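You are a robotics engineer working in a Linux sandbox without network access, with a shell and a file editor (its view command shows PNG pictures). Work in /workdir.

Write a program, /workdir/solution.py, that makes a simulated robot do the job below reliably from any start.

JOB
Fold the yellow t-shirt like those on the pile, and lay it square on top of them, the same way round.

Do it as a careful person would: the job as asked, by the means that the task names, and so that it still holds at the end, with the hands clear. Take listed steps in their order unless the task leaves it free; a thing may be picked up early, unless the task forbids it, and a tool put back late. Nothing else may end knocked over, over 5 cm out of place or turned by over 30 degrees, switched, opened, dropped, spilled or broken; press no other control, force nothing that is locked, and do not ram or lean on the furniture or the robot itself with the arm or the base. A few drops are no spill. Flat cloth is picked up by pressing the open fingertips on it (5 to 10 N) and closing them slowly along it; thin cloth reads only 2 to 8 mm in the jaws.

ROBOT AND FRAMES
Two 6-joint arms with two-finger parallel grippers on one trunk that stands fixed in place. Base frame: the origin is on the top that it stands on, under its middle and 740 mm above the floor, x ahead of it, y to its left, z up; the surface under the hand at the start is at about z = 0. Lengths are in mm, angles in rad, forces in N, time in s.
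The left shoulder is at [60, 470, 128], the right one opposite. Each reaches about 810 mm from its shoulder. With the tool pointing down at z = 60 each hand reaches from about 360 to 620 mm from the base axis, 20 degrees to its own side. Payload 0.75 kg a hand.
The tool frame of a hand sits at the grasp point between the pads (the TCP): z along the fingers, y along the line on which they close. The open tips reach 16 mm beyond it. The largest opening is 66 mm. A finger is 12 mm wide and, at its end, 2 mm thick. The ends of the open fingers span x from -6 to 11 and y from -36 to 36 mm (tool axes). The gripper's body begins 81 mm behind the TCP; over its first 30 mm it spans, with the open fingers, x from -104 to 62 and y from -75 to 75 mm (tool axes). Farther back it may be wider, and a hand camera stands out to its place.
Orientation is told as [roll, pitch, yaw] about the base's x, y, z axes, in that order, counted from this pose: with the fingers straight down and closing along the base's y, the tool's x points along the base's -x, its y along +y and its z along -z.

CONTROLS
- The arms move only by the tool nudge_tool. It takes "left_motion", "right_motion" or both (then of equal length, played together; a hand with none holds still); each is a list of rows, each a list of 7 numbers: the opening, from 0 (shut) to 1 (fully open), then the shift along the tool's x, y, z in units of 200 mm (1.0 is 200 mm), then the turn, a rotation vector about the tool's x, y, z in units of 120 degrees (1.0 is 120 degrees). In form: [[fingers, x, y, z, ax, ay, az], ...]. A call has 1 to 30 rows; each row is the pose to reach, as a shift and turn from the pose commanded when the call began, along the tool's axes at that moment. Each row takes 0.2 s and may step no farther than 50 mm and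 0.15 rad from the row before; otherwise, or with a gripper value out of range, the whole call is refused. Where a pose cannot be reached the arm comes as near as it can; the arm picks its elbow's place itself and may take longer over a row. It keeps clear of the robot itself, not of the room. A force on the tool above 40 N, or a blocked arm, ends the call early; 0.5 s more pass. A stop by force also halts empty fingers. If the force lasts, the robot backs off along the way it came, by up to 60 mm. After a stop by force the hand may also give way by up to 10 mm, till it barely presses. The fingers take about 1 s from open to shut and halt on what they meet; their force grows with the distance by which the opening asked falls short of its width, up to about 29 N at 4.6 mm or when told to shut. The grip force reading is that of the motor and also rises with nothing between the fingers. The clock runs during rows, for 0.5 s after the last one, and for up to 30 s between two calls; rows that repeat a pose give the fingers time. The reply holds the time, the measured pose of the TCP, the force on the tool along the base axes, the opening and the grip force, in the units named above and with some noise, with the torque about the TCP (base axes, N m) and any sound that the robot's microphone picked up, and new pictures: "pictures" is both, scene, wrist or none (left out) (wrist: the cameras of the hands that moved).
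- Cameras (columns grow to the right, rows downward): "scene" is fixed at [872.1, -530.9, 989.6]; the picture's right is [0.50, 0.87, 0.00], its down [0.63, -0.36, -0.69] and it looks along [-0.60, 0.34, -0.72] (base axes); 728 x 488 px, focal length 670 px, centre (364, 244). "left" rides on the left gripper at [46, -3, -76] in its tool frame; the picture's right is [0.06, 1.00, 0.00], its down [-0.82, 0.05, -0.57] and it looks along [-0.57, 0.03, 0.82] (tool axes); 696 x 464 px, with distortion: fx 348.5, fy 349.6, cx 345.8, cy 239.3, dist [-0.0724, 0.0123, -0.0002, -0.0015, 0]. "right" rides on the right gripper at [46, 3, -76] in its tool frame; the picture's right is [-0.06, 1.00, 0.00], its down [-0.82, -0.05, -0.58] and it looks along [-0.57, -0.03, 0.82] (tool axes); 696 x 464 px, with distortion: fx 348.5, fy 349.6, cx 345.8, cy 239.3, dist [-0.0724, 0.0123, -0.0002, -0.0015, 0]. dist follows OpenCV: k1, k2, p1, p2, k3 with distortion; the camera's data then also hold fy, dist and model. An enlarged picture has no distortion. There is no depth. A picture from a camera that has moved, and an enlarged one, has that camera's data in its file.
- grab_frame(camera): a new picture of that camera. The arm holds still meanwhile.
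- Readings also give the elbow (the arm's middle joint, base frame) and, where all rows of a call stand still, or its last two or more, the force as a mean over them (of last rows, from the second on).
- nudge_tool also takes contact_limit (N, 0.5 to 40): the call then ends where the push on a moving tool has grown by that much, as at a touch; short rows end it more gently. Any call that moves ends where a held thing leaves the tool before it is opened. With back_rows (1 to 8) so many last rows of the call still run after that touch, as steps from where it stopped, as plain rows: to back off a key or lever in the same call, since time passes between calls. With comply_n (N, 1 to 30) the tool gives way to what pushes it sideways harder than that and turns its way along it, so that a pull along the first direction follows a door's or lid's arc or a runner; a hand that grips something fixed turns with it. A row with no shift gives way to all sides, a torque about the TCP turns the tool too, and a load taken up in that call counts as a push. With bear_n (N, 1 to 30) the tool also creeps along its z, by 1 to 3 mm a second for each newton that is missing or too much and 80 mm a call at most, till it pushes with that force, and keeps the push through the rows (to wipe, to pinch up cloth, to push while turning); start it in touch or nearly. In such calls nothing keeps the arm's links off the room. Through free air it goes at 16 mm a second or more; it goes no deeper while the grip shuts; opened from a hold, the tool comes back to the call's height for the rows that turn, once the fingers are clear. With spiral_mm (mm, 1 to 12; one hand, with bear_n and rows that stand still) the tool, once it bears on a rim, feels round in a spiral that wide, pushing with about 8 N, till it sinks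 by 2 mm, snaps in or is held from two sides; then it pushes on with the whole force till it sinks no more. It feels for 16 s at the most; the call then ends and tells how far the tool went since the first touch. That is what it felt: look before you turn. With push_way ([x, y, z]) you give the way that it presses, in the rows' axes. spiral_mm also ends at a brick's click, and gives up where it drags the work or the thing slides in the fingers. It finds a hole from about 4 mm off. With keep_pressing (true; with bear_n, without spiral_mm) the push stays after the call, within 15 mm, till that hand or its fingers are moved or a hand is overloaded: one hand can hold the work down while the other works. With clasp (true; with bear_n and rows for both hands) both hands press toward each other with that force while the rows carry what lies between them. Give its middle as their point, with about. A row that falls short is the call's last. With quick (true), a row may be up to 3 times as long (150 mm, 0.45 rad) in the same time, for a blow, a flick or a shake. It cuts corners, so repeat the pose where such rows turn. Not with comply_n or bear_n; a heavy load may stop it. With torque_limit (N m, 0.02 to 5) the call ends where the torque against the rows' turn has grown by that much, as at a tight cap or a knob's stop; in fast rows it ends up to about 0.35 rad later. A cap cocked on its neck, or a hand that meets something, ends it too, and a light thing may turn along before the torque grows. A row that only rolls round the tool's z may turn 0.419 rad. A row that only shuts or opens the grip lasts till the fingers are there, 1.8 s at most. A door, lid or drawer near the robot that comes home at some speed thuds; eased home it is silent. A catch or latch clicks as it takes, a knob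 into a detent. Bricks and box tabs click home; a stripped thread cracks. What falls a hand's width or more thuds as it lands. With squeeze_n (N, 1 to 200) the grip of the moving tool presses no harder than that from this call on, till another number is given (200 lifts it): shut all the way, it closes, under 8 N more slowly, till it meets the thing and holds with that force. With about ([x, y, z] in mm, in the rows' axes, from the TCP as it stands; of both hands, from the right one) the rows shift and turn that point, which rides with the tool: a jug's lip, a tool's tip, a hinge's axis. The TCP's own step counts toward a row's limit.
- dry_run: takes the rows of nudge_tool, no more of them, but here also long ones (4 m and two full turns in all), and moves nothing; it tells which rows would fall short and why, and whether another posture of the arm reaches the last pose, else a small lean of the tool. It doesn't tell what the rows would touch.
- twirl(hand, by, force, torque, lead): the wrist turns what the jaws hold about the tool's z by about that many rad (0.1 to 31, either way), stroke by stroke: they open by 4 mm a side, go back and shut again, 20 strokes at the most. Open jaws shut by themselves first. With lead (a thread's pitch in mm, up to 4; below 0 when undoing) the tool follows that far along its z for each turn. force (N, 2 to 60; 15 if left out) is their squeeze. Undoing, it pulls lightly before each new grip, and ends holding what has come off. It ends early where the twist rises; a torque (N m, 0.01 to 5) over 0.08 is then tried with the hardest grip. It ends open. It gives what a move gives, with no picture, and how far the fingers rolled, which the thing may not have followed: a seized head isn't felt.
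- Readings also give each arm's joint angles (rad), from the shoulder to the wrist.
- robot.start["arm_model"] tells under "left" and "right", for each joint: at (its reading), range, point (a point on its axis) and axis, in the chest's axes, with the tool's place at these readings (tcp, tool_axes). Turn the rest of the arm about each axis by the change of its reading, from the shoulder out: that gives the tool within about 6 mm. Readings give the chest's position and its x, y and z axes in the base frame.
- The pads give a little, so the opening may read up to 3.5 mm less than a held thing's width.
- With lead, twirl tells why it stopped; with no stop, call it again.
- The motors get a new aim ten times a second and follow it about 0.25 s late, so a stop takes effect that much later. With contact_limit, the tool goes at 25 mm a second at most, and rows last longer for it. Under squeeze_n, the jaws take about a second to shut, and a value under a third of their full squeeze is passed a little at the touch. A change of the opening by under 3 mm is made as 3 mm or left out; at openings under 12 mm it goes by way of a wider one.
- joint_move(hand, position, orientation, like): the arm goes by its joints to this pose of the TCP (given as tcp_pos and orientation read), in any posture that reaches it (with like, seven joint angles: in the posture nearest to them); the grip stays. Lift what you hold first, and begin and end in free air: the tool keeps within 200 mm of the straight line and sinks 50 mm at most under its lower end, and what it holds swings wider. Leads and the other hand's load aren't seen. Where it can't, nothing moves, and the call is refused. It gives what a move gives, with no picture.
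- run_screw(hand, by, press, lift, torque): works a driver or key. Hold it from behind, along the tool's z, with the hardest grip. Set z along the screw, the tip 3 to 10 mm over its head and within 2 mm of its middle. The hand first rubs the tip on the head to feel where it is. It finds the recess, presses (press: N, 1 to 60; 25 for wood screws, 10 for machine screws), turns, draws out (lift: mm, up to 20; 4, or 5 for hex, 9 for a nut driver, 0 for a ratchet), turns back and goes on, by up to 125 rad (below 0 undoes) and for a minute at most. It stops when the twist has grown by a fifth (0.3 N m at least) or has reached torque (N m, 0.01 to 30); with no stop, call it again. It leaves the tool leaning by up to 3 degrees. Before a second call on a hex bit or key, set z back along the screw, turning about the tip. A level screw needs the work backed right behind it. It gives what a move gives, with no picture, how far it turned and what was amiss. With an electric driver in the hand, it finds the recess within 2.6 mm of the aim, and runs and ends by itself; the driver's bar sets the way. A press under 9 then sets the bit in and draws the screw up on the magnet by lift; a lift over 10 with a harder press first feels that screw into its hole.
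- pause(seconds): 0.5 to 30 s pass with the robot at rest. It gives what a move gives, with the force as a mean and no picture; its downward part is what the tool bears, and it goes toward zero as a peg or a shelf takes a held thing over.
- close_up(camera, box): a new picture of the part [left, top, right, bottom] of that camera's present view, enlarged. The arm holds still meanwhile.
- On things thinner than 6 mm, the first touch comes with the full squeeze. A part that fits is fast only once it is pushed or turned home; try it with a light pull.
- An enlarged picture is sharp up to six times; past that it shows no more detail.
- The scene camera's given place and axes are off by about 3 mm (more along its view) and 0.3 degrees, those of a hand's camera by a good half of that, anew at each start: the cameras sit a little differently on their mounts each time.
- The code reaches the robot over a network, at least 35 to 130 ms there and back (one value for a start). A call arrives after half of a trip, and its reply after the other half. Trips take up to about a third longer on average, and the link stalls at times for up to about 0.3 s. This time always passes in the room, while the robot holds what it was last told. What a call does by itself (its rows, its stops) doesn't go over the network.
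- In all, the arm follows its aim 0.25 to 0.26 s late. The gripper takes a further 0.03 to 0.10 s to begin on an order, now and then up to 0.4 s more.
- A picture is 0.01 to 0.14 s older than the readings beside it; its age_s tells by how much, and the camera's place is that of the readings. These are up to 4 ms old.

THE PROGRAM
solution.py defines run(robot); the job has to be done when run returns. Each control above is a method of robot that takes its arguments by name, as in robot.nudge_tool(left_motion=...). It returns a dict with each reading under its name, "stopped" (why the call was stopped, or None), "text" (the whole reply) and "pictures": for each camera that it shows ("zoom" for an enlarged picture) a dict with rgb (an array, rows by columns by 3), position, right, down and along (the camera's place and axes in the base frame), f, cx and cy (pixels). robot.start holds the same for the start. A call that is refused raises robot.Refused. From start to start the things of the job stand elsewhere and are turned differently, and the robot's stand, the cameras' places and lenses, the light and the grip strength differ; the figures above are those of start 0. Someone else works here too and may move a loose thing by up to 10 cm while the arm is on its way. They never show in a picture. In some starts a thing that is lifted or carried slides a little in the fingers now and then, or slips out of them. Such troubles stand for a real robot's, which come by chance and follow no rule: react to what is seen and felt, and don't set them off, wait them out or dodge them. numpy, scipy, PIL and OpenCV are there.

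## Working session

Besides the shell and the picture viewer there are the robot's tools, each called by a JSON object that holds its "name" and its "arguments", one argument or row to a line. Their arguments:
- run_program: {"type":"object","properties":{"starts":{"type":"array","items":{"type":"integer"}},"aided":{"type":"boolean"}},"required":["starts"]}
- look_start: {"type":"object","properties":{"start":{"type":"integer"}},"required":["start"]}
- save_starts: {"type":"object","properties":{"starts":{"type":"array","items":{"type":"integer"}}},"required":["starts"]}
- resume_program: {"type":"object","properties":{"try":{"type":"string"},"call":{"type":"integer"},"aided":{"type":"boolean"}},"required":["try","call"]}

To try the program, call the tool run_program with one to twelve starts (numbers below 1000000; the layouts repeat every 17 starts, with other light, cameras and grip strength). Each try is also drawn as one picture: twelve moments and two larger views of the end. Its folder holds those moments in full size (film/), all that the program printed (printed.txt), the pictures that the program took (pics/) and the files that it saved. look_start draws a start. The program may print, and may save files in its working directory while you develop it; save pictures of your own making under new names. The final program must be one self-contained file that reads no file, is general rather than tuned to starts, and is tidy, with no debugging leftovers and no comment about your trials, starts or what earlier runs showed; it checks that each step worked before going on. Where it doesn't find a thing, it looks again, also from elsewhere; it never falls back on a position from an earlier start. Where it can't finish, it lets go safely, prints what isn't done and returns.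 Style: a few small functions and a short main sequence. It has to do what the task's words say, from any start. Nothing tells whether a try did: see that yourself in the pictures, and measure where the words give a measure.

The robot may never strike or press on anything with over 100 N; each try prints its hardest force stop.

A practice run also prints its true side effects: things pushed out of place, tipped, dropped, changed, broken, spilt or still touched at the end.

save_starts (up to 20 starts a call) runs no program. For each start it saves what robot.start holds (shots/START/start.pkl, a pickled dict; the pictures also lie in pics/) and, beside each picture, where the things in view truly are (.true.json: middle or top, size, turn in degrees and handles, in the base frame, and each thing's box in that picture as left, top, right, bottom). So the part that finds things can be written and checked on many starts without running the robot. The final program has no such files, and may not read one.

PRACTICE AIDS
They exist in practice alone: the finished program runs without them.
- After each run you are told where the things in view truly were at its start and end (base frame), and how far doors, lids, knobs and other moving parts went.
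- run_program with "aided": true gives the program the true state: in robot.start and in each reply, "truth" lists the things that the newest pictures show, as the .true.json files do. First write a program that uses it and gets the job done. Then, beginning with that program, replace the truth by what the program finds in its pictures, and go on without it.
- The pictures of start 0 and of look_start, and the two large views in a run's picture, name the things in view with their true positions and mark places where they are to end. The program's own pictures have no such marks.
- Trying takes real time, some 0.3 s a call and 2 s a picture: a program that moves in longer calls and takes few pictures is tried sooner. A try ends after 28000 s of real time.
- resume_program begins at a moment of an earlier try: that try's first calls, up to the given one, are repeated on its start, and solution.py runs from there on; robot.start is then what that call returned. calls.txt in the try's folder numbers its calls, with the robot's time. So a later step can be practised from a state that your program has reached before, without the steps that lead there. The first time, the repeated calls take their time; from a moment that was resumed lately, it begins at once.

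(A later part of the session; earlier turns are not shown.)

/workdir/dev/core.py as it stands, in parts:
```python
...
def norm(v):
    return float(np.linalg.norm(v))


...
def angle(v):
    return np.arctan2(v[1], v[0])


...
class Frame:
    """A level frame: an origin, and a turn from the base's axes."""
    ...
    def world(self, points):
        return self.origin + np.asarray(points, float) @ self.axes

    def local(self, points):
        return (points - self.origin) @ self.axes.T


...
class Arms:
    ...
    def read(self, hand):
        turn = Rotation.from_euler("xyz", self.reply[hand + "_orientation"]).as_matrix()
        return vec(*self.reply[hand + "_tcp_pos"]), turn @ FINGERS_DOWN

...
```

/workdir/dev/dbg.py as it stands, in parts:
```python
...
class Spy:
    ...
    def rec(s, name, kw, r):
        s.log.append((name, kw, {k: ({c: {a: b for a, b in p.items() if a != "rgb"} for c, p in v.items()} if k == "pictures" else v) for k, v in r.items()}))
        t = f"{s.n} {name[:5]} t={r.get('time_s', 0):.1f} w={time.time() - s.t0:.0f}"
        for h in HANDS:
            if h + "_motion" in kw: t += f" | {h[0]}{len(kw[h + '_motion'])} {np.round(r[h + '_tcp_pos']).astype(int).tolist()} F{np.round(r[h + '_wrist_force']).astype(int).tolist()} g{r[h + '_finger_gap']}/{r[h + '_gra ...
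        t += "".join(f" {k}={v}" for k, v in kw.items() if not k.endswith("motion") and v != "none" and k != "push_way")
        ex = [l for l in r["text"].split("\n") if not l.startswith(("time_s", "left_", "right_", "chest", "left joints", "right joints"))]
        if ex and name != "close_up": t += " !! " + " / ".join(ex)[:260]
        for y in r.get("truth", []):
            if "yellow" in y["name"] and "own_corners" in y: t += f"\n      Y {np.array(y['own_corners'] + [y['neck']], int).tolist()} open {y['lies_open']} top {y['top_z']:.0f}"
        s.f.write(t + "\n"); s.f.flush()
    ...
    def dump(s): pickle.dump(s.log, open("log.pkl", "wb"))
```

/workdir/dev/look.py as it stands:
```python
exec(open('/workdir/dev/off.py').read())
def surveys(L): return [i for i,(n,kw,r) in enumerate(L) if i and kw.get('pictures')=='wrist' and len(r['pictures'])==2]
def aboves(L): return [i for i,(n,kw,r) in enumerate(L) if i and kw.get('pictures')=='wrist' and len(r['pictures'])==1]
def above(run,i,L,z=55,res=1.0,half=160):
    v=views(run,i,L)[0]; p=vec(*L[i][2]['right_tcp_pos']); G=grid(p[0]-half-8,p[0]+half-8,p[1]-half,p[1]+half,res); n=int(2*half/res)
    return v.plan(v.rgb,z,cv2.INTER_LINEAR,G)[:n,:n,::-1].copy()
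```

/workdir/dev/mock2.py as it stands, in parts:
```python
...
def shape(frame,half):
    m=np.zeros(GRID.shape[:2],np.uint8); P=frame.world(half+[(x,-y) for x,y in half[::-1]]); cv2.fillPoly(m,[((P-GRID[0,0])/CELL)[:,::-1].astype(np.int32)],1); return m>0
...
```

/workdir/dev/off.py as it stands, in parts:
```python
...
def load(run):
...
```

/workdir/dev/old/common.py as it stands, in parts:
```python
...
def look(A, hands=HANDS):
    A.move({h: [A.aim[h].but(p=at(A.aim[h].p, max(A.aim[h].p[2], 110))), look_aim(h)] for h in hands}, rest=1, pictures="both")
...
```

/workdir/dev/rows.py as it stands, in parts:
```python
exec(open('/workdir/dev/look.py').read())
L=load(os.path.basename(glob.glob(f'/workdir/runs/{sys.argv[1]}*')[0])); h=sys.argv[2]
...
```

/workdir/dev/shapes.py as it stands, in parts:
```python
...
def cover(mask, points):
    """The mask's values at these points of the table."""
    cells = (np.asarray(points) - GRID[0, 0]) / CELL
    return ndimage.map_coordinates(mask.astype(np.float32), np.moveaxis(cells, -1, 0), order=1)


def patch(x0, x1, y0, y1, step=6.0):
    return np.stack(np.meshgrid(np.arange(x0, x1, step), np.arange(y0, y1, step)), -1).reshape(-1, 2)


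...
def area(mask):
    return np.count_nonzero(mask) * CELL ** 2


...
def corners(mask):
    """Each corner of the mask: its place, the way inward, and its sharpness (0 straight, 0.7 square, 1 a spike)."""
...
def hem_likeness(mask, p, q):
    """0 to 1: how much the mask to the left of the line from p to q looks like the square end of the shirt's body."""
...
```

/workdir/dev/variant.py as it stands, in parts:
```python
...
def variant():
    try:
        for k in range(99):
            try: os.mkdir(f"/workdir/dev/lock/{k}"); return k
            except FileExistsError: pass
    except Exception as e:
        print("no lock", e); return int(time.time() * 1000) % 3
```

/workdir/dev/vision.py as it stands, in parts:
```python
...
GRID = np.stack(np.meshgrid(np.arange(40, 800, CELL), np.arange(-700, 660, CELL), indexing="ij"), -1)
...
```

```bash
cd /workdir/dev
cat > hem.py <<'E'
exec(open('/workdir/dev/look.py').read())
D=pickle.load(open('/workdir/dev/masks.pkl','rb')); sh=GRID.shape[:2]
def unpack(b): return np.unpackbits(b)[:sh[0]*sh[1]].reshape(sh)>0
X=[]
for k,(m,red,t) in D.items():
    m=unpack(m); red=unpack(red)
    if area(m)<60000: continue
    H=np.array(t['own_corners'])[:2,:2]; C=corners(m); pts=GRID[::2,::2][m[::2,::2]]
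    for a in C:
        for b in C:
            p,q=a[0],b[0]; w=norm(q-p)
            if not 220<w<420: continue
            f=Frame(p,angle(q-p)); loc=f.local(pts)
            if np.mean(loc[:,1]>0)<.7: continue
            def share(*box): return cover(m,f.world(patch(*box,step=8.0))).mean()
            d=min(max(norm(p-H[0]),norm(q-H[1])),max(norm(p-H[1]),norm(q-H[0])))
            depth=np.percentile(loc[np.abs(loc[:,0]-w/2)<80,1],99)
            X.append((k[0][2:].replace('_start','s')+':%d'%k[1],d,w,a[2],b[2],share(15,w-15,15,120),share(0,w,-45,-15),share(-50,-20,0,110),share(w+20,w+50,0,110),share(-50,-20,110,210),share(w+20,w+50,110,210),share(15,w-15,120,230),depth,area(m)/1000,hem_likeness(m,p,q)))
print('key d w sA sB in beyond sideA sideB sideA2 sideB2 in2 depth area old')
F='%-12s %3.0f %3.0f %.2f %.2f | %.2f %.2f | %.2f %.2f %.2f %.2f | %.2f %3.0f %3.0f | %.2f'
pickle.dump(X,open('/tmp/X.pkl','wb'))
print('TRUE'); T=np.array([x[1:] for x in X if x[1]<60]); np.set_printoptions(precision=2); print(len(T)); print(np.percentile(T,(2,10,50,90,98),axis=0))
for x in X:
    if x[1]<60 and x[-1]<.7: print(F%x)
print('FALSE')
for x in X:
    if x[1]>=60 and x[-1]>.45: print(F%x)
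E
python3 hem.py
```

```text
key d w sA sB in beyond sideA sideB sideA2 sideB2 in2 depth area old
TRUE
115
[[  6.15 240.26   0.28   0.17   0.89   0.     0.     0.     0.     0.     0.78 238.42  74.69   0.  ]
 [  9.58 252.24   0.49   0.39   0.99   0.     0.     0.     0.     0.     0.95 247.34  83.53   0.01]
 [ 25.51 301.03   0.61   0.57   1.     0.     0.     0.     0.     0.     1.   377.26 123.97   0.94]
 [ 51.69 318.23   0.68   0.69   1.     0.13   0.     0.4    0.29   0.97   1.   414.91 135.82   1.  ]
 [ 57.83 323.04   0.73   0.73   1.     0.5    0.11   0.77   0.75   1.     1.   422.89 141.5    1.  ]]
3s0:120       19 237 0.63 0.65 | 1.00 0.00 | 0.00 0.00 0.00 0.00 | 0.99 415  99 | 0.01
3s1:51        48 308 0.18 0.48 | 1.00 0.67 | 0.22 0.00 0.46 0.00 | 0.97 238  90 | 0.00
3s1:76        38 242 0.58 0.25 | 1.00 0.00 | 0.11 0.82 0.60 1.00 | 1.00 258  85 | 0.00
3s10:45       35 260 0.73 0.16 | 0.99 0.00 | 0.00 0.56 0.09 1.00 | 0.98 267  84 | 0.13
3s10:70       56 320 0.22 0.55 | 1.00 0.47 | 0.02 0.00 0.28 0.06 | 0.97 247  87 | 0.00
3s10:79       49 323 0.61 0.22 | 0.97 0.34 | 0.00 0.35 0.00 0.87 | 0.93 248  88 | 0.00
3s10:88       49 325 0.62 0.23 | 0.96 0.43 | 0.00 0.43 0.00 0.80 | 0.92 244  88 | 0.00
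3s10:97       53 254 0.62 0.14 | 0.99 0.00 | 0.00 0.88 0.00 1.00 | 0.98 273  88 | 0.02
3s10:97       51 323 0.62 0.14 | 0.96 0.51 | 0.00 0.48 0.00 0.78 | 0.90 242  88 | 0.00
3s12:43       22 247 0.62 0.34 | 1.00 0.00 | 0.00 0.72 0.00 1.00 | 1.00 397 110 | 0.02
3s12:43       41 281 0.62 0.25 | 1.00 0.02 | 0.00 0.29 0.00 0.63 | 1.00 389 110 | 0.59
3s2:31        26 233 0.68 0.47 | 0.84 0.00 | 0.00 0.63 0.00 1.00 | 0.49 201  64 | 0.00
3s2:38         8 240 0.59 0.40 | 0.87 0.00 | 0.00 0.69 0.00 1.00 | 0.53 205  66 | 0.00
3s3:112       31 251 0.65 0.55 | 1.00 0.00 | 0.00 0.00 0.00 0.00 | 1.00 415 106 | 0.08
3s4:77        48 241 0.60 0.53 | 1.00 0.00 | 0.00 0.00 0.00 0.00 | 1.00 423 113 | 0.02
3s5:78        57 248 0.62 0.44 | 1.00 0.00 | 0.00 0.17 0.00 0.61 | 0.99 381 118 | 0.05
3s5:78        57 278 0.62 0.19 | 0.97 0.48 | 0.00 0.21 0.00 1.00 | 0.85 362 118 | 0.00
3s6:59        25 318 0.61 0.41 | 1.00 0.10 | 0.00 0.18 0.00 0.66 | 0.93 247  83 | 0.63
4s1:57        19 256 0.65 0.60 | 0.92 0.00 | 0.00 0.51 0.38 1.00 | 1.00 264  78 | 0.05
4s11:23       23 255 0.67 0.54 | 1.00 0.00 | 0.00 0.09 0.00 0.74 | 1.00 316  99 | 0.14
4s11:36       18 264 0.59 0.72 | 1.00 0.00 | 0.00 0.00 0.12 0.00 | 1.00 420 130 | 0.35
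4s11:49       57 252 0.52 0.57 | 1.00 0.07 | 0.00 0.29 0.00 0.97 | 1.00 376 125 | 0.06
4s11:62       23 267 0.44 0.70 | 1.00 0.14 | 0.00 0.01 0.00 0.76 | 1.00 376 125 | 0.30
4s11:75       18 272 0.48 0.70 | 1.00 0.07 | 0.00 0.02 0.00 0.86 | 0.99 378 126 | 0.51
4s11:88       33 262 0.58 0.56 | 1.00 0.02 | 0.00 0.00 0.00 0.67 | 1.00 388 129 | 0.29
4s12:34       36 276 0.69 0.62 | 1.00 0.00 | 0.00 0.00 0.00 0.21 | 1.00 420 132 | 0.67
4s14:24       53 271 0.54 0.59 | 1.00 0.05 | 0.00 0.00 0.29 0.00 | 0.96 290  81 | 0.53
4s14:53       45 323 0.20 0.57 | 0.99 0.67 | 0.00 0.00 0.46 0.00 | 0.95 334 126 | 0.00
4s16:60       15 295 0.47 0.66 | 1.00 0.30 | 0.00 0.00 0.00 0.00 | 1.00 379 135 | 0.15
4s16:73       17 290 0.56 0.61 | 1.00 0.29 | 0.00 0.00 0.00 0.15 | 1.00 383 131 | 0.19
4s16:86       48 241 0.65 0.28 | 1.00 0.00 | 0.00 0.79 0.00 1.00 | 1.00 396 129 | 0.00
4s4:28        59 241 0.59 0.49 | 1.00 0.00 | 0.00 0.00 0.73 0.00 | 1.00 247  79 | 0.01
4s5:51        28 253 0.65 0.57 | 0.88 0.00 | 0.00 0.31 0.00 0.75 | 0.75 374  87 | 0.04
4s5:64        34 284 0.56 0.45 | 1.00 0.23 | 0.00 0.00 0.00 0.55 | 0.98 386 132 | 0.33
4s5:77        36 250 0.61 0.41 | 1.00 0.00 | 0.00 0.60 0.00 0.76 | 1.00 405 131 | 0.04
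4s5:77        31 293 0.61 0.38 | 1.00 0.16 | 0.00 0.00 0.00 0.45 | 0.97 388 131 | 0.60
4s5:90        37 255 0.68 0.42 | 1.00 0.00 | 0.00 0.58 0.00 0.77 | 1.00 401 128 | 0.07
4s5:90        28 297 0.68 0.37 | 0.99 0.13 | 0.00 0.00 0.00 0.47 | 0.96 385 128 | 0.69
FALSE
3s0:19       339 336 0.61 0.67 | 0.89 0.00 | 0.24 0.07 0.81 0.52 | 0.95 261  94 | 0.47
3s0:33       348 350 0.50 0.61 | 0.90 0.00 | 0.15 0.00 0.82 0.00 | 1.00 420 137 | 0.62
3s0:60       346 349 0.37 0.65 | 1.00 0.00 | 0.49 0.00 1.00 0.00 | 1.00 329 131 | 0.57
3s0:86       348 347 0.73 0.58 | 0.97 0.00 | 0.10 0.00 0.96 0.07 | 1.00 330 130 | 0.91
3s0:86       343 346 0.57 0.57 | 1.00 0.00 | 0.00 0.33 0.00 0.96 | 1.00 334 130 | 0.77
3s0:99       342 341 0.71 0.67 | 0.94 0.00 | 0.10 0.00 0.91 0.16 | 1.00 349 132 | 0.84
3s0:99       341 335 0.57 0.52 | 1.00 0.00 | 0.00 0.37 0.07 1.00 | 1.00 348 132 | 0.74
3s0:112      337 332 0.61 0.51 | 0.99 0.00 | 0.00 0.53 0.04 1.00 | 1.00 328 132 | 0.54
3s0:120      337 332 0.65 0.49 | 0.99 0.00 | 0.00 0.56 0.10 1.00 | 1.00 246  99 | 0.52
3s1:26       334 330 0.51 0.67 | 0.92 0.00 | 0.33 0.08 0.78 0.58 | 0.94 257  93 | 0.46
3s1:39       362 361 0.64 0.75 | 0.92 0.00 | 0.00 0.06 0.26 0.42 | 1.00 431 140 | 0.61
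3s1:65       337 343 0.51 0.58 | 1.00 0.00 | 0.26 0.00 0.87 0.07 | 1.00 332 132 | 0.85
3s1:65       315 334 0.63 0.64 | 0.92 0.00 | 0.00 0.27 0.04 0.96 | 1.00 356 132 | 0.61
3s1:90       302 293 0.49 0.56 | 0.99 0.00 | 0.33 0.11 1.00 0.73 | 1.00 357 127 | 0.61
3s1:90       328 337 0.70 0.54 | 0.95 0.00 | 0.00 0.32 0.00 0.96 | 1.00 358 127 | 0.63
3s1:103      294 288 0.39 0.55 | 0.99 0.00 | 0.30 0.10 0.89 0.77 | 1.00 357 124 | 0.63
3s1:103      337 344 0.72 0.60 | 0.96 0.00 | 0.00 0.21 0.00 0.92 | 0.99 369 124 | 0.76
3s10:19      348 346 0.53 0.66 | 0.91 0.00 | 0.14 0.05 0.55 0.53 | 0.95 260  94 | 0.63
3s10:32      357 361 0.48 0.64 | 0.93 0.00 | 0.07 0.00 0.68 0.09 | 1.00 427 142 | 0.62
3s10:59      335 340 0.67 0.76 | 0.95 0.00 | 0.23 0.00 1.00 0.02 | 1.00 375 138 | 0.72
3s10:59      358 357 0.73 0.39 | 0.98 0.00 | 0.00 0.30 0.00 0.94 | 1.00 379 138 | 0.64
3s11:28      333 330 0.51 0.62 | 0.90 0.00 | 0.16 0.16 0.56 0.67 | 0.96 264  93 | 0.49
3s11:41      356 355 0.55 0.66 | 0.94 0.00 | 0.05 0.00 0.56 0.00 | 0.99 417 131 | 0.78
3s11:51      370 369 0.59 0.63 | 1.00 0.00 | 0.13 0.00 0.56 0.00 | 0.85 270  90 | 0.53
3s11:64      351 348 0.71 0.66 | 0.86 0.00 | 0.00 0.10 0.00 0.73 | 1.00 433 134 | 0.55
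3s11:73      351 348 0.70 0.66 | 0.86 0.00 | 0.00 0.14 0.00 0.79 | 1.00 430 133 | 0.52
3s11:87      352 350 0.66 0.65 | 0.95 0.00 | 0.00 0.00 0.00 0.21 | 0.94 394 118 | 0.90
3s12:43      319 320 0.58 0.62 | 0.89 0.00 | 0.22 0.05 0.86 0.75 | 1.00 334 110 | 0.48
3s12:57      341 347 0.62 0.65 | 0.96 0.00 | 0.02 0.00 0.39 0.00 | 1.00 418 124 | 0.94
3s12:64      341 345 0.61 0.65 | 0.95 0.00 | 0.03 0.00 0.40 0.00 | 1.00 418 124 | 0.94
3s2:18       349 346 0.58 0.46 | 1.00 0.18 | 0.00 0.00 0.00 0.00 | 1.00 275 109 | 0.53
3s2:18       349 351 0.46 0.75 | 0.89 0.00 | 0.03 0.00 0.24 0.00 | 0.82 337 109 | 0.68
3s2:52       337 334 0.64 0.75 | 0.88 0.00 | 0.13 0.00 0.88 0.00 | 0.92 422 118 | 0.60
3s2:52       340 338 0.69 0.75 | 0.93 0.00 | 0.00 0.08 0.00 0.45 | 0.95 403 118 | 0.84
3s2:59       334 333 0.65 0.74 | 0.87 0.00 | 0.10 0.00 0.85 0.00 | 0.95 423 118 | 0.63
3s2:59       332 332 0.68 0.65 | 0.96 0.00 | 0.00 0.20 0.00 0.64 | 0.95 410 118 | 0.80
3s2:66       333 332 0.65 0.74 | 0.87 0.00 | 0.11 0.00 0.85 0.00 | 0.94 423 118 | 0.62
3s2:66       336 335 0.71 0.59 | 0.96 0.00 | 0.00 0.19 0.00 0.62 | 0.94 411 118 | 0.83
3s3:19       343 339 0.53 0.64 | 0.91 0.00 | 0.19 0.11 0.67 0.66 | 0.96 261  95 | 0.53
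3s3:32       360 354 0.64 0.69 | 0.87 0.00 | 0.11 0.03 0.83 0.25 | 1.00 436 141 | 0.49
3s3:59       343 344 0.46 0.59 | 1.00 0.00 | 0.26 0.00 0.82 0.00 | 1.00 372 131 | 0.83
3s3:66       337 331 0.48 0.44 | 1.00 0.00 | 0.21 0.02 0.76 0.45 | 1.00 378 131 | 0.90
3s3:91       319 332 0.57 0.62 | 0.97 0.00 | 0.39 0.00 1.00 0.00 | 1.00 329 124 | 0.64
3s3:91       303 346 0.50 0.62 | 1.00 0.00 | 0.00 0.03 0.00 0.47 | 1.00 330 124 | 0.95
3s3:104      343 343 0.69 0.73 | 0.99 0.00 | 0.42 0.00 1.00 0.00 | 1.00 318 128 | 0.63
3s3:104      327 339 0.54 0.62 | 0.99 0.00 | 0.00 0.49 0.00 1.00 | 1.00 316 128 | 0.57
3s3:112      326 338 0.55 0.61 | 0.99 0.00 | 0.00 0.49 0.00 1.00 | 1.00 278 106 | 0.57
3s4:33       334 341 0.60 0.63 | 0.98 0.00 | 0.00 0.00 0.00 0.00 | 1.00 339 108 | 0.98
3s4:46       338 341 0.59 0.60 | 0.92 0.00 | 0.00 0.08 0.00 0.65 | 0.99 428 123 | 0.78
3s4:55       346 354 0.59 0.57 | 0.94 0.00 | 0.00 0.09 0.00 0.65 | 0.99 420 124 | 0.75
3s4:69       342 365 0.61 0.57 | 0.97 0.00 | 0.02 0.00 0.48 0.34 | 1.00 370 138 | 0.63
3s4:69       318 319 0.53 0.68 | 0.97 0.00 | 0.00 0.39 0.18 1.00 | 1.00 344 138 | 0.62
3s4:77       316 317 0.53 0.68 | 0.96 0.00 | 0.00 0.39 0.25 1.00 | 1.00 291 113 | 0.61
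3s5:43       230 315 0.51 0.67 | 0.99 0.19 | 0.00 0.00 0.16 0.00 | 1.00 337 104 | 0.50
3s5:50       228 311 0.50 0.69 | 0.99 0.19 | 0.00 0.00 0.20 0.00 | 1.00 338 103 | 0.49
3s5:78       335 354 0.52 0.62 | 0.91 0.00 | 0.05 0.01 0.06 0.10 | 1.00 380 118 | 0.69
3s6:33       339 337 0.58 0.68 | 0.92 0.00 | 0.15 0.05 0.76 0.48 | 0.93 254  91 | 0.66
3s6:46       361 359 0.62 0.71 | 0.93 0.00 | 0.00 0.00 0.36 0.00 | 1.00 414 135 | 0.73
3s6:73       318 335 0.39 0.55 | 1.00 0.00 | 0.42 0.02 1.00 0.18 | 1.00 357 136 | 0.67
3s6:80       342 345 0.40 0.63 | 1.00 0.00 | 0.44 0.00 1.00 0.00 | 1.00 350 136 | 0.64
3s7:19       370 365 0.18 0.67 | 1.00 0.05 | 0.16 0.00 0.66 0.08 | 0.88 222  93 | 0.52
3s7:32       374 371 0.52 0.61 | 0.96 0.00 | 0.00 0.04 0.17 0.30 | 1.00 420 142 | 0.48
3s7:59       303 321 0.62 0.61 | 0.97 0.00 | 0.35 0.00 1.00 0.12 | 1.00 336 129 | 0.67
3s7:59       333 336 0.69 0.68 | 0.95 0.00 | 0.00 0.28 0.00 0.95 | 1.00 342 129 | 0.70
3s7:84       307 317 0.50 0.68 | 0.97 0.00 | 0.43 0.00 1.00 0.04 | 1.00 346 129 | 0.60
3s7:97       316 325 0.53 0.67 | 0.97 0.00 | 0.40 0.00 1.00 0.00 | 1.00 346 129 | 0.62
3s7:97       313 321 0.66 0.56 | 0.99 0.00 | 0.00 0.56 0.00 1.00 | 1.00 343 129 | 0.52
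3s7:104      320 334 0.54 0.71 | 0.98 0.00 | 0.30 0.00 0.96 0.00 | 1.00 348 128 | 0.75
3s7:104      308 310 0.52 0.49 | 1.00 0.00 | 0.00 0.44 0.25 1.00 | 1.00 350 128 | 0.67
3s8:38       349 359 0.52 0.33 | 0.98 0.04 | 0.06 0.00 0.47 0.11 | 1.00 396 133 | 0.72
4s1:46       319 317 0.65 0.65 | 0.90 0.00 | 0.00 0.15 0.58 0.90 | 1.00 415 132 | 0.67
4s1:72       349 354 0.49 0.55 | 1.00 0.00 | 0.26 0.00 0.83 0.09 | 1.00 353 136 | 0.76
4s1:72       339 339 0.65 0.38 | 1.00 0.00 | 0.00 0.44 0.04 1.00 | 1.00 353 136 | 0.66
4s11:36      359 358 0.56 0.59 | 0.99 0.00 | 0.16 0.00 0.65 0.15 | 1.00 370 130 | 0.76
4s11:36      357 355 0.72 0.81 | 0.92 0.00 | 0.00 0.05 0.19 0.69 | 1.00 369 130 | 0.72
4s11:49      345 351 0.74 0.52 | 0.96 0.00 | 0.00 0.28 0.00 0.43 | 1.00 416 125 | 0.65
4s11:62      354 349 0.70 0.44 | 0.95 0.00 | 0.00 0.43 0.02 0.42 | 1.00 418 125 | 0.48
4s11:75      361 363 0.76 0.48 | 0.93 0.00 | 0.00 0.20 0.00 0.34 | 1.00 422 126 | 0.50
4s12:20      335 328 0.63 0.49 | 0.96 0.15 | 0.00 0.00 0.00 0.00 | 0.74 291  78 | 0.52
4s12:20      335 343 0.49 0.53 | 0.96 0.00 | 0.00 0.05 0.00 0.14 | 0.73 270  78 | 0.95
4s12:34      369 363 0.69 0.69 | 0.97 0.00 | 0.29 0.00 0.73 0.16 | 1.00 372 132 | 0.52
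4s12:34      354 356 0.62 0.28 | 0.99 0.10 | 0.00 0.17 0.22 0.86 | 1.00 320 132 | 0.52
4s12:47      363 369 0.60 0.67 | 1.00 0.00 | 0.00 0.00 0.00 0.00 | 1.00 363 122 | 0.53
4s12:60      359 366 0.53 0.59 | 1.00 0.00 | 0.00 0.00 0.38 0.00 | 1.00 295 112 | 0.62
4s12:60       61 305 0.59 0.58 | 1.00 0.00 | 0.00 0.00 0.00 0.00 | 1.00 386 112 | 0.99
4s12:74      352 359 0.53 0.63 | 1.00 0.00 | 0.00 0.00 0.37 0.00 | 1.00 298 111 | 0.78
4s12:74       63 307 0.63 0.64 | 1.00 0.00 | 0.00 0.00 0.00 0.00 | 1.00 373 111 | 1.00
4s12:88      350 353 0.53 0.61 | 1.00 0.00 | 0.00 0.00 0.41 0.00 | 1.00 298 110 | 0.89
4s12:88       64 304 0.61 0.59 | 1.00 0.00 | 0.00 0.00 0.00 0.00 | 1.00 367 110 | 0.99
4s13:35      334 340 0.70 0.63 | 0.92 0.00 | 0.00 0.05 0.64 0.70 | 1.00 407 137 | 0.82
4s13:35      338 347 0.64 0.69 | 0.91 0.00 | 0.00 0.01 0.16 0.86 | 1.00 400 137 | 0.82
4s14:24      336 310 0.58 0.51 | 1.00 0.00 | 0.13 0.18 0.00 0.62 | 0.85 286  81 | 0.81
4s14:38      285 317 0.61 0.64 | 0.93 0.00 | 0.00 0.00 0.00 0.00 | 1.00 314  97 | 0.92
4s14:38       63 316 0.64 0.35 | 0.99 0.08 | 0.00 0.00 0.00 0.00 | 0.93 320  97 | 0.86
4s14:53      327 322 0.57 0.73 | 0.88 0.00 | 0.25 0.00 0.91 0.00 | 1.00 430 126 | 0.49
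4s14:69      261 284 0.73 0.58 | 0.92 0.00 | 0.18 0.14 1.00 0.84 | 1.00 399 124 | 0.46
4s14:69      287 312 0.60 0.64 | 0.91 0.00 | 0.02 0.08 0.60 0.49 | 1.00 393 124 | 0.75
4s14:69      361 302 0.64 0.41 | 0.98 0.00 | 0.00 0.34 0.00 0.88 | 0.98 382 124 | 0.70
4s14:85       61 309 0.69 0.57 | 1.00 0.00 | 0.00 0.00 0.00 0.00 | 1.00 402 125 | 1.00
4s14:85      283 316 0.57 0.65 | 0.88 0.00 | 0.07 0.17 0.68 0.65 | 1.00 354 125 | 0.50
4s14:85      390 298 0.65 0.44 | 0.97 0.00 | 0.00 0.40 0.00 0.72 | 0.98 390 125 | 0.61
4s15:18      225 324 0.52 0.57 | 1.00 0.20 | 0.00 0.00 0.00 0.00 | 0.94 291  88 | 0.51
4s15:34      132 326 0.72 0.62 | 0.90 0.00 | 0.00 0.02 0.00 0.16 | 0.83 412  98 | 0.81
4s15:48      330 321 0.46 0.54 | 0.96 0.00 | 0.00 0.09 0.03 0.43 | 1.00 406 116 | 0.92
4s15:59      343 330 0.35 0.46 | 0.97 0.05 | 0.04 0.36 0.00 0.02 | 0.77 260  73 | 0.46
4s15:59      216 302 0.65 0.63 | 0.97 0.14 | 0.00 0.12 0.00 0.26 | 0.63 297  73 | 0.46
4s15:73      353 349 0.41 0.67 | 0.91 0.00 | 0.12 0.00 0.12 0.00 | 1.00 415 129 | 0.69
4s15:86      347 351 0.55 0.65 | 0.92 0.00 | 0.03 0.00 0.00 0.00 | 1.00 408 123 | 0.79
4s15:99      364 362 0.42 0.69 | 0.94 0.00 | 0.16 0.00 0.03 0.00 | 0.97 406 123 | 0.57
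4s16:34      325 340 0.44 0.54 | 0.93 0.00 | 0.17 0.14 0.25 0.70 | 1.00 425 134 | 0.56
4s16:47      341 358 0.65 0.56 | 0.97 0.00 | 0.00 0.17 0.00 0.85 | 1.00 413 126 | 0.68
4s16:60      349 356 0.70 0.47 | 0.92 0.00 | 0.00 0.29 0.00 0.91 | 1.00 429 135 | 0.46
4s16:60      276 353 0.41 0.69 | 0.92 0.04 | 0.14 0.00 0.63 0.00 | 1.00 440 135 | 0.53
4s16:73      359 363 0.70 0.56 | 0.92 0.00 | 0.00 0.16 0.00 0.73 | 1.00 424 131 | 0.50
4s16:73      273 348 0.41 0.73 | 0.91 0.03 | 0.17 0.00 0.71 0.00 | 1.00 439 131 | 0.53
4s16:86      351 352 0.67 0.65 | 0.89 0.00 | 0.00 0.17 0.00 0.75 | 1.00 434 129 | 0.55
4s16:86      295 342 0.28 0.72 | 0.92 0.06 | 0.17 0.00 0.98 0.00 | 0.96 427 129 | 0.52
4s2:18       366 339 0.50 0.74 | 0.94 0.00 | 0.00 0.00 0.17 0.00 | 0.88 347 111 | 0.95
4s2:18       333 326 0.74 0.67 | 0.85 0.00 | 0.00 0.13 0.00 0.85 | 0.97 347 111 | 0.51
4s2:31       327 346 0.61 0.47 | 0.99 0.00 | 0.13 0.05 0.87 0.25 | 1.00 330 126 | 0.90
4s2:31       342 336 0.67 0.77 | 0.92 0.00 | 0.00 0.14 0.09 0.94 | 1.00 332 126 | 0.75
4s4:28       341 334 0.74 0.59 | 0.86 0.00 | 0.00 0.22 0.00 0.96 | 0.61 287  79 | 0.46
4s4:42       334 338 0.64 0.56 | 0.90 0.00 | 0.00 0.30 0.24 0.98 | 1.00 436 138 | 0.48
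4s4:42       343 340 0.57 0.75 | 0.87 0.00 | 0.18 0.00 0.93 0.31 | 1.00 434 138 | 0.51
4s4:57       339 345 0.56 0.60 | 0.90 0.00 | 0.10 0.13 0.65 0.85 | 1.00 448 152 | 0.56
4s4:57       340 353 0.74 0.73 | 0.88 0.00 | 0.00 0.08 0.27 0.69 | 1.00 458 152 | 0.59
4s5:20       347 345 0.66 0.39 | 1.00 0.10 | 0.00 0.00 0.00 0.00 | 1.00 303 116 | 0.81
4s5:20       335 330 0.84 0.62 | 0.85 0.00 | 0.00 0.18 0.00 0.91 | 0.94 379 116 | 0.47
4s5:64       350 355 0.58 0.56 | 0.95 0.00 | 0.00 0.15 0.32 0.68 | 1.00 406 132 | 0.70
4s5:77       357 366 0.79 0.61 | 0.93 0.00 | 0.00 0.12 0.05 0.47 | 1.00 413 131 | 0.50
4s5:90       356 366 0.71 0.68 | 0.94 0.00 | 0.00 0.03 0.02 0.19 | 1.00 407 128 | 0.58
4s8:22       343 329 0.71 0.62 | 0.87 0.00 | 0.00 0.23 0.00 0.95 | 0.93 395 118 | 0.47
4s8:35       305 328 0.61 0.73 | 0.92 0.00 | 0.00 0.00 0.23 0.39 | 1.00 408 130 | 0.88
4s8:35       296 321 0.65 0.69 | 0.94 0.00 | 0.00 0.04 0.12 0.83 | 1.00 401 130 | 0.91
4s9:18       315 313 0.63 0.51 | 1.00 0.03 | 0.00 0.00 0.00 0.10 | 1.00 309 109 | 1.00
4s9:18       342 335 0.81 0.65 | 0.86 0.00 | 0.00 0.06 0.00 0.68 | 0.90 361 109 | 0.63
4s9:31       329 336 0.64 0.52 | 0.91 0.00 | 0.04 0.12 0.64 0.84 | 1.00 417 141 | 0.67
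4s9:31       355 351 0.63 0.74 | 0.92 0.00 | 0.00 0.02 0.14 0.82 | 1.00 402 141 | 0.81
```

```bash
cd /workdir/dev; cat > /tmp/a.py <<'E'
import pickle,numpy as np,itertools
X=pickle.load(open('/tmp/X.pkl','rb')); keys=np.array([x[0] for x in X]); A=np.array([x[1:] for x in X]); d,w,sa,sb,i1,be,a1,b1,a2,b2,i2,dep,ar,old=A.T; T=d<66
def ev(s,show=False):
    ok=n=0; bad=[]; weak=0; fp=0
    for k in sorted(set(keys)):
        m=keys==k; tb=s[m&T].max(initial=-1); fb=s[m&~T].max(initial=0)
        if tb>=0 and ar[m][0]>95:
            n+=1; ok+=tb>fb; weak+=tb<.5
            if tb<=fb or tb<.5: bad.append((str(k),round(float(tb),2),round(float(fb),2)))
        fp+=fb>.5
    return (ok,n,weak,fp)+((bad,) if show else ())
print(ev(old)); R=[]
for kb,k1,k2,ki,c,sg,lo in itertools.product((.2,.5),(.1,.3),(0,.07,.15),(1,2,3),(285,292),(46,54),(.5,.65)):
    s=np.clip((1-ki*(1-i1)-kb*be-k1*(a1+b1)-k2*(a2+b2)-lo)/(.97-lo),0,1)*np.exp(-((w-c)/sg)**4); r=ev(s); R.append((r[0]*3-r[2]-r[3]*.5,r,(kb,k1,k2,ki,c,sg,lo),s))
R.sort(key=lambda r:-r[0])
for r in R[:5]: print([int(v) for v in r[1]],r[2])
print(ev(R[0][3],True)[-1])
E
python3 /tmp/a.py
```

```text
(np.int64(68), 85, np.int64(13), np.int64(83))
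[82, 85, 2, 10] (0.5, 0.3, 0.07, 3, 285, 54, 0.65)
[82, 85, 4, 7] (0.5, 0.3, 0.15, 3, 285, 54, 0.65)
[82, 85, 3, 10] (0.5, 0.1, 0.15, 3, 285, 54, 0.65)
[82, 85, 4, 9] (0.5, 0.3, 0.07, 3, 285, 46, 0.65)
[82, 85, 4, 9] (0.5, 0.3, 0.15, 2, 285, 54, 0.65)
[('3s0:120', 0.52, 0.63), ('4s11:49', 0.43, 0.04), ('4s15:48', 0.2, 0.41), ('4s9:18', 0.87, 0.93)]
```

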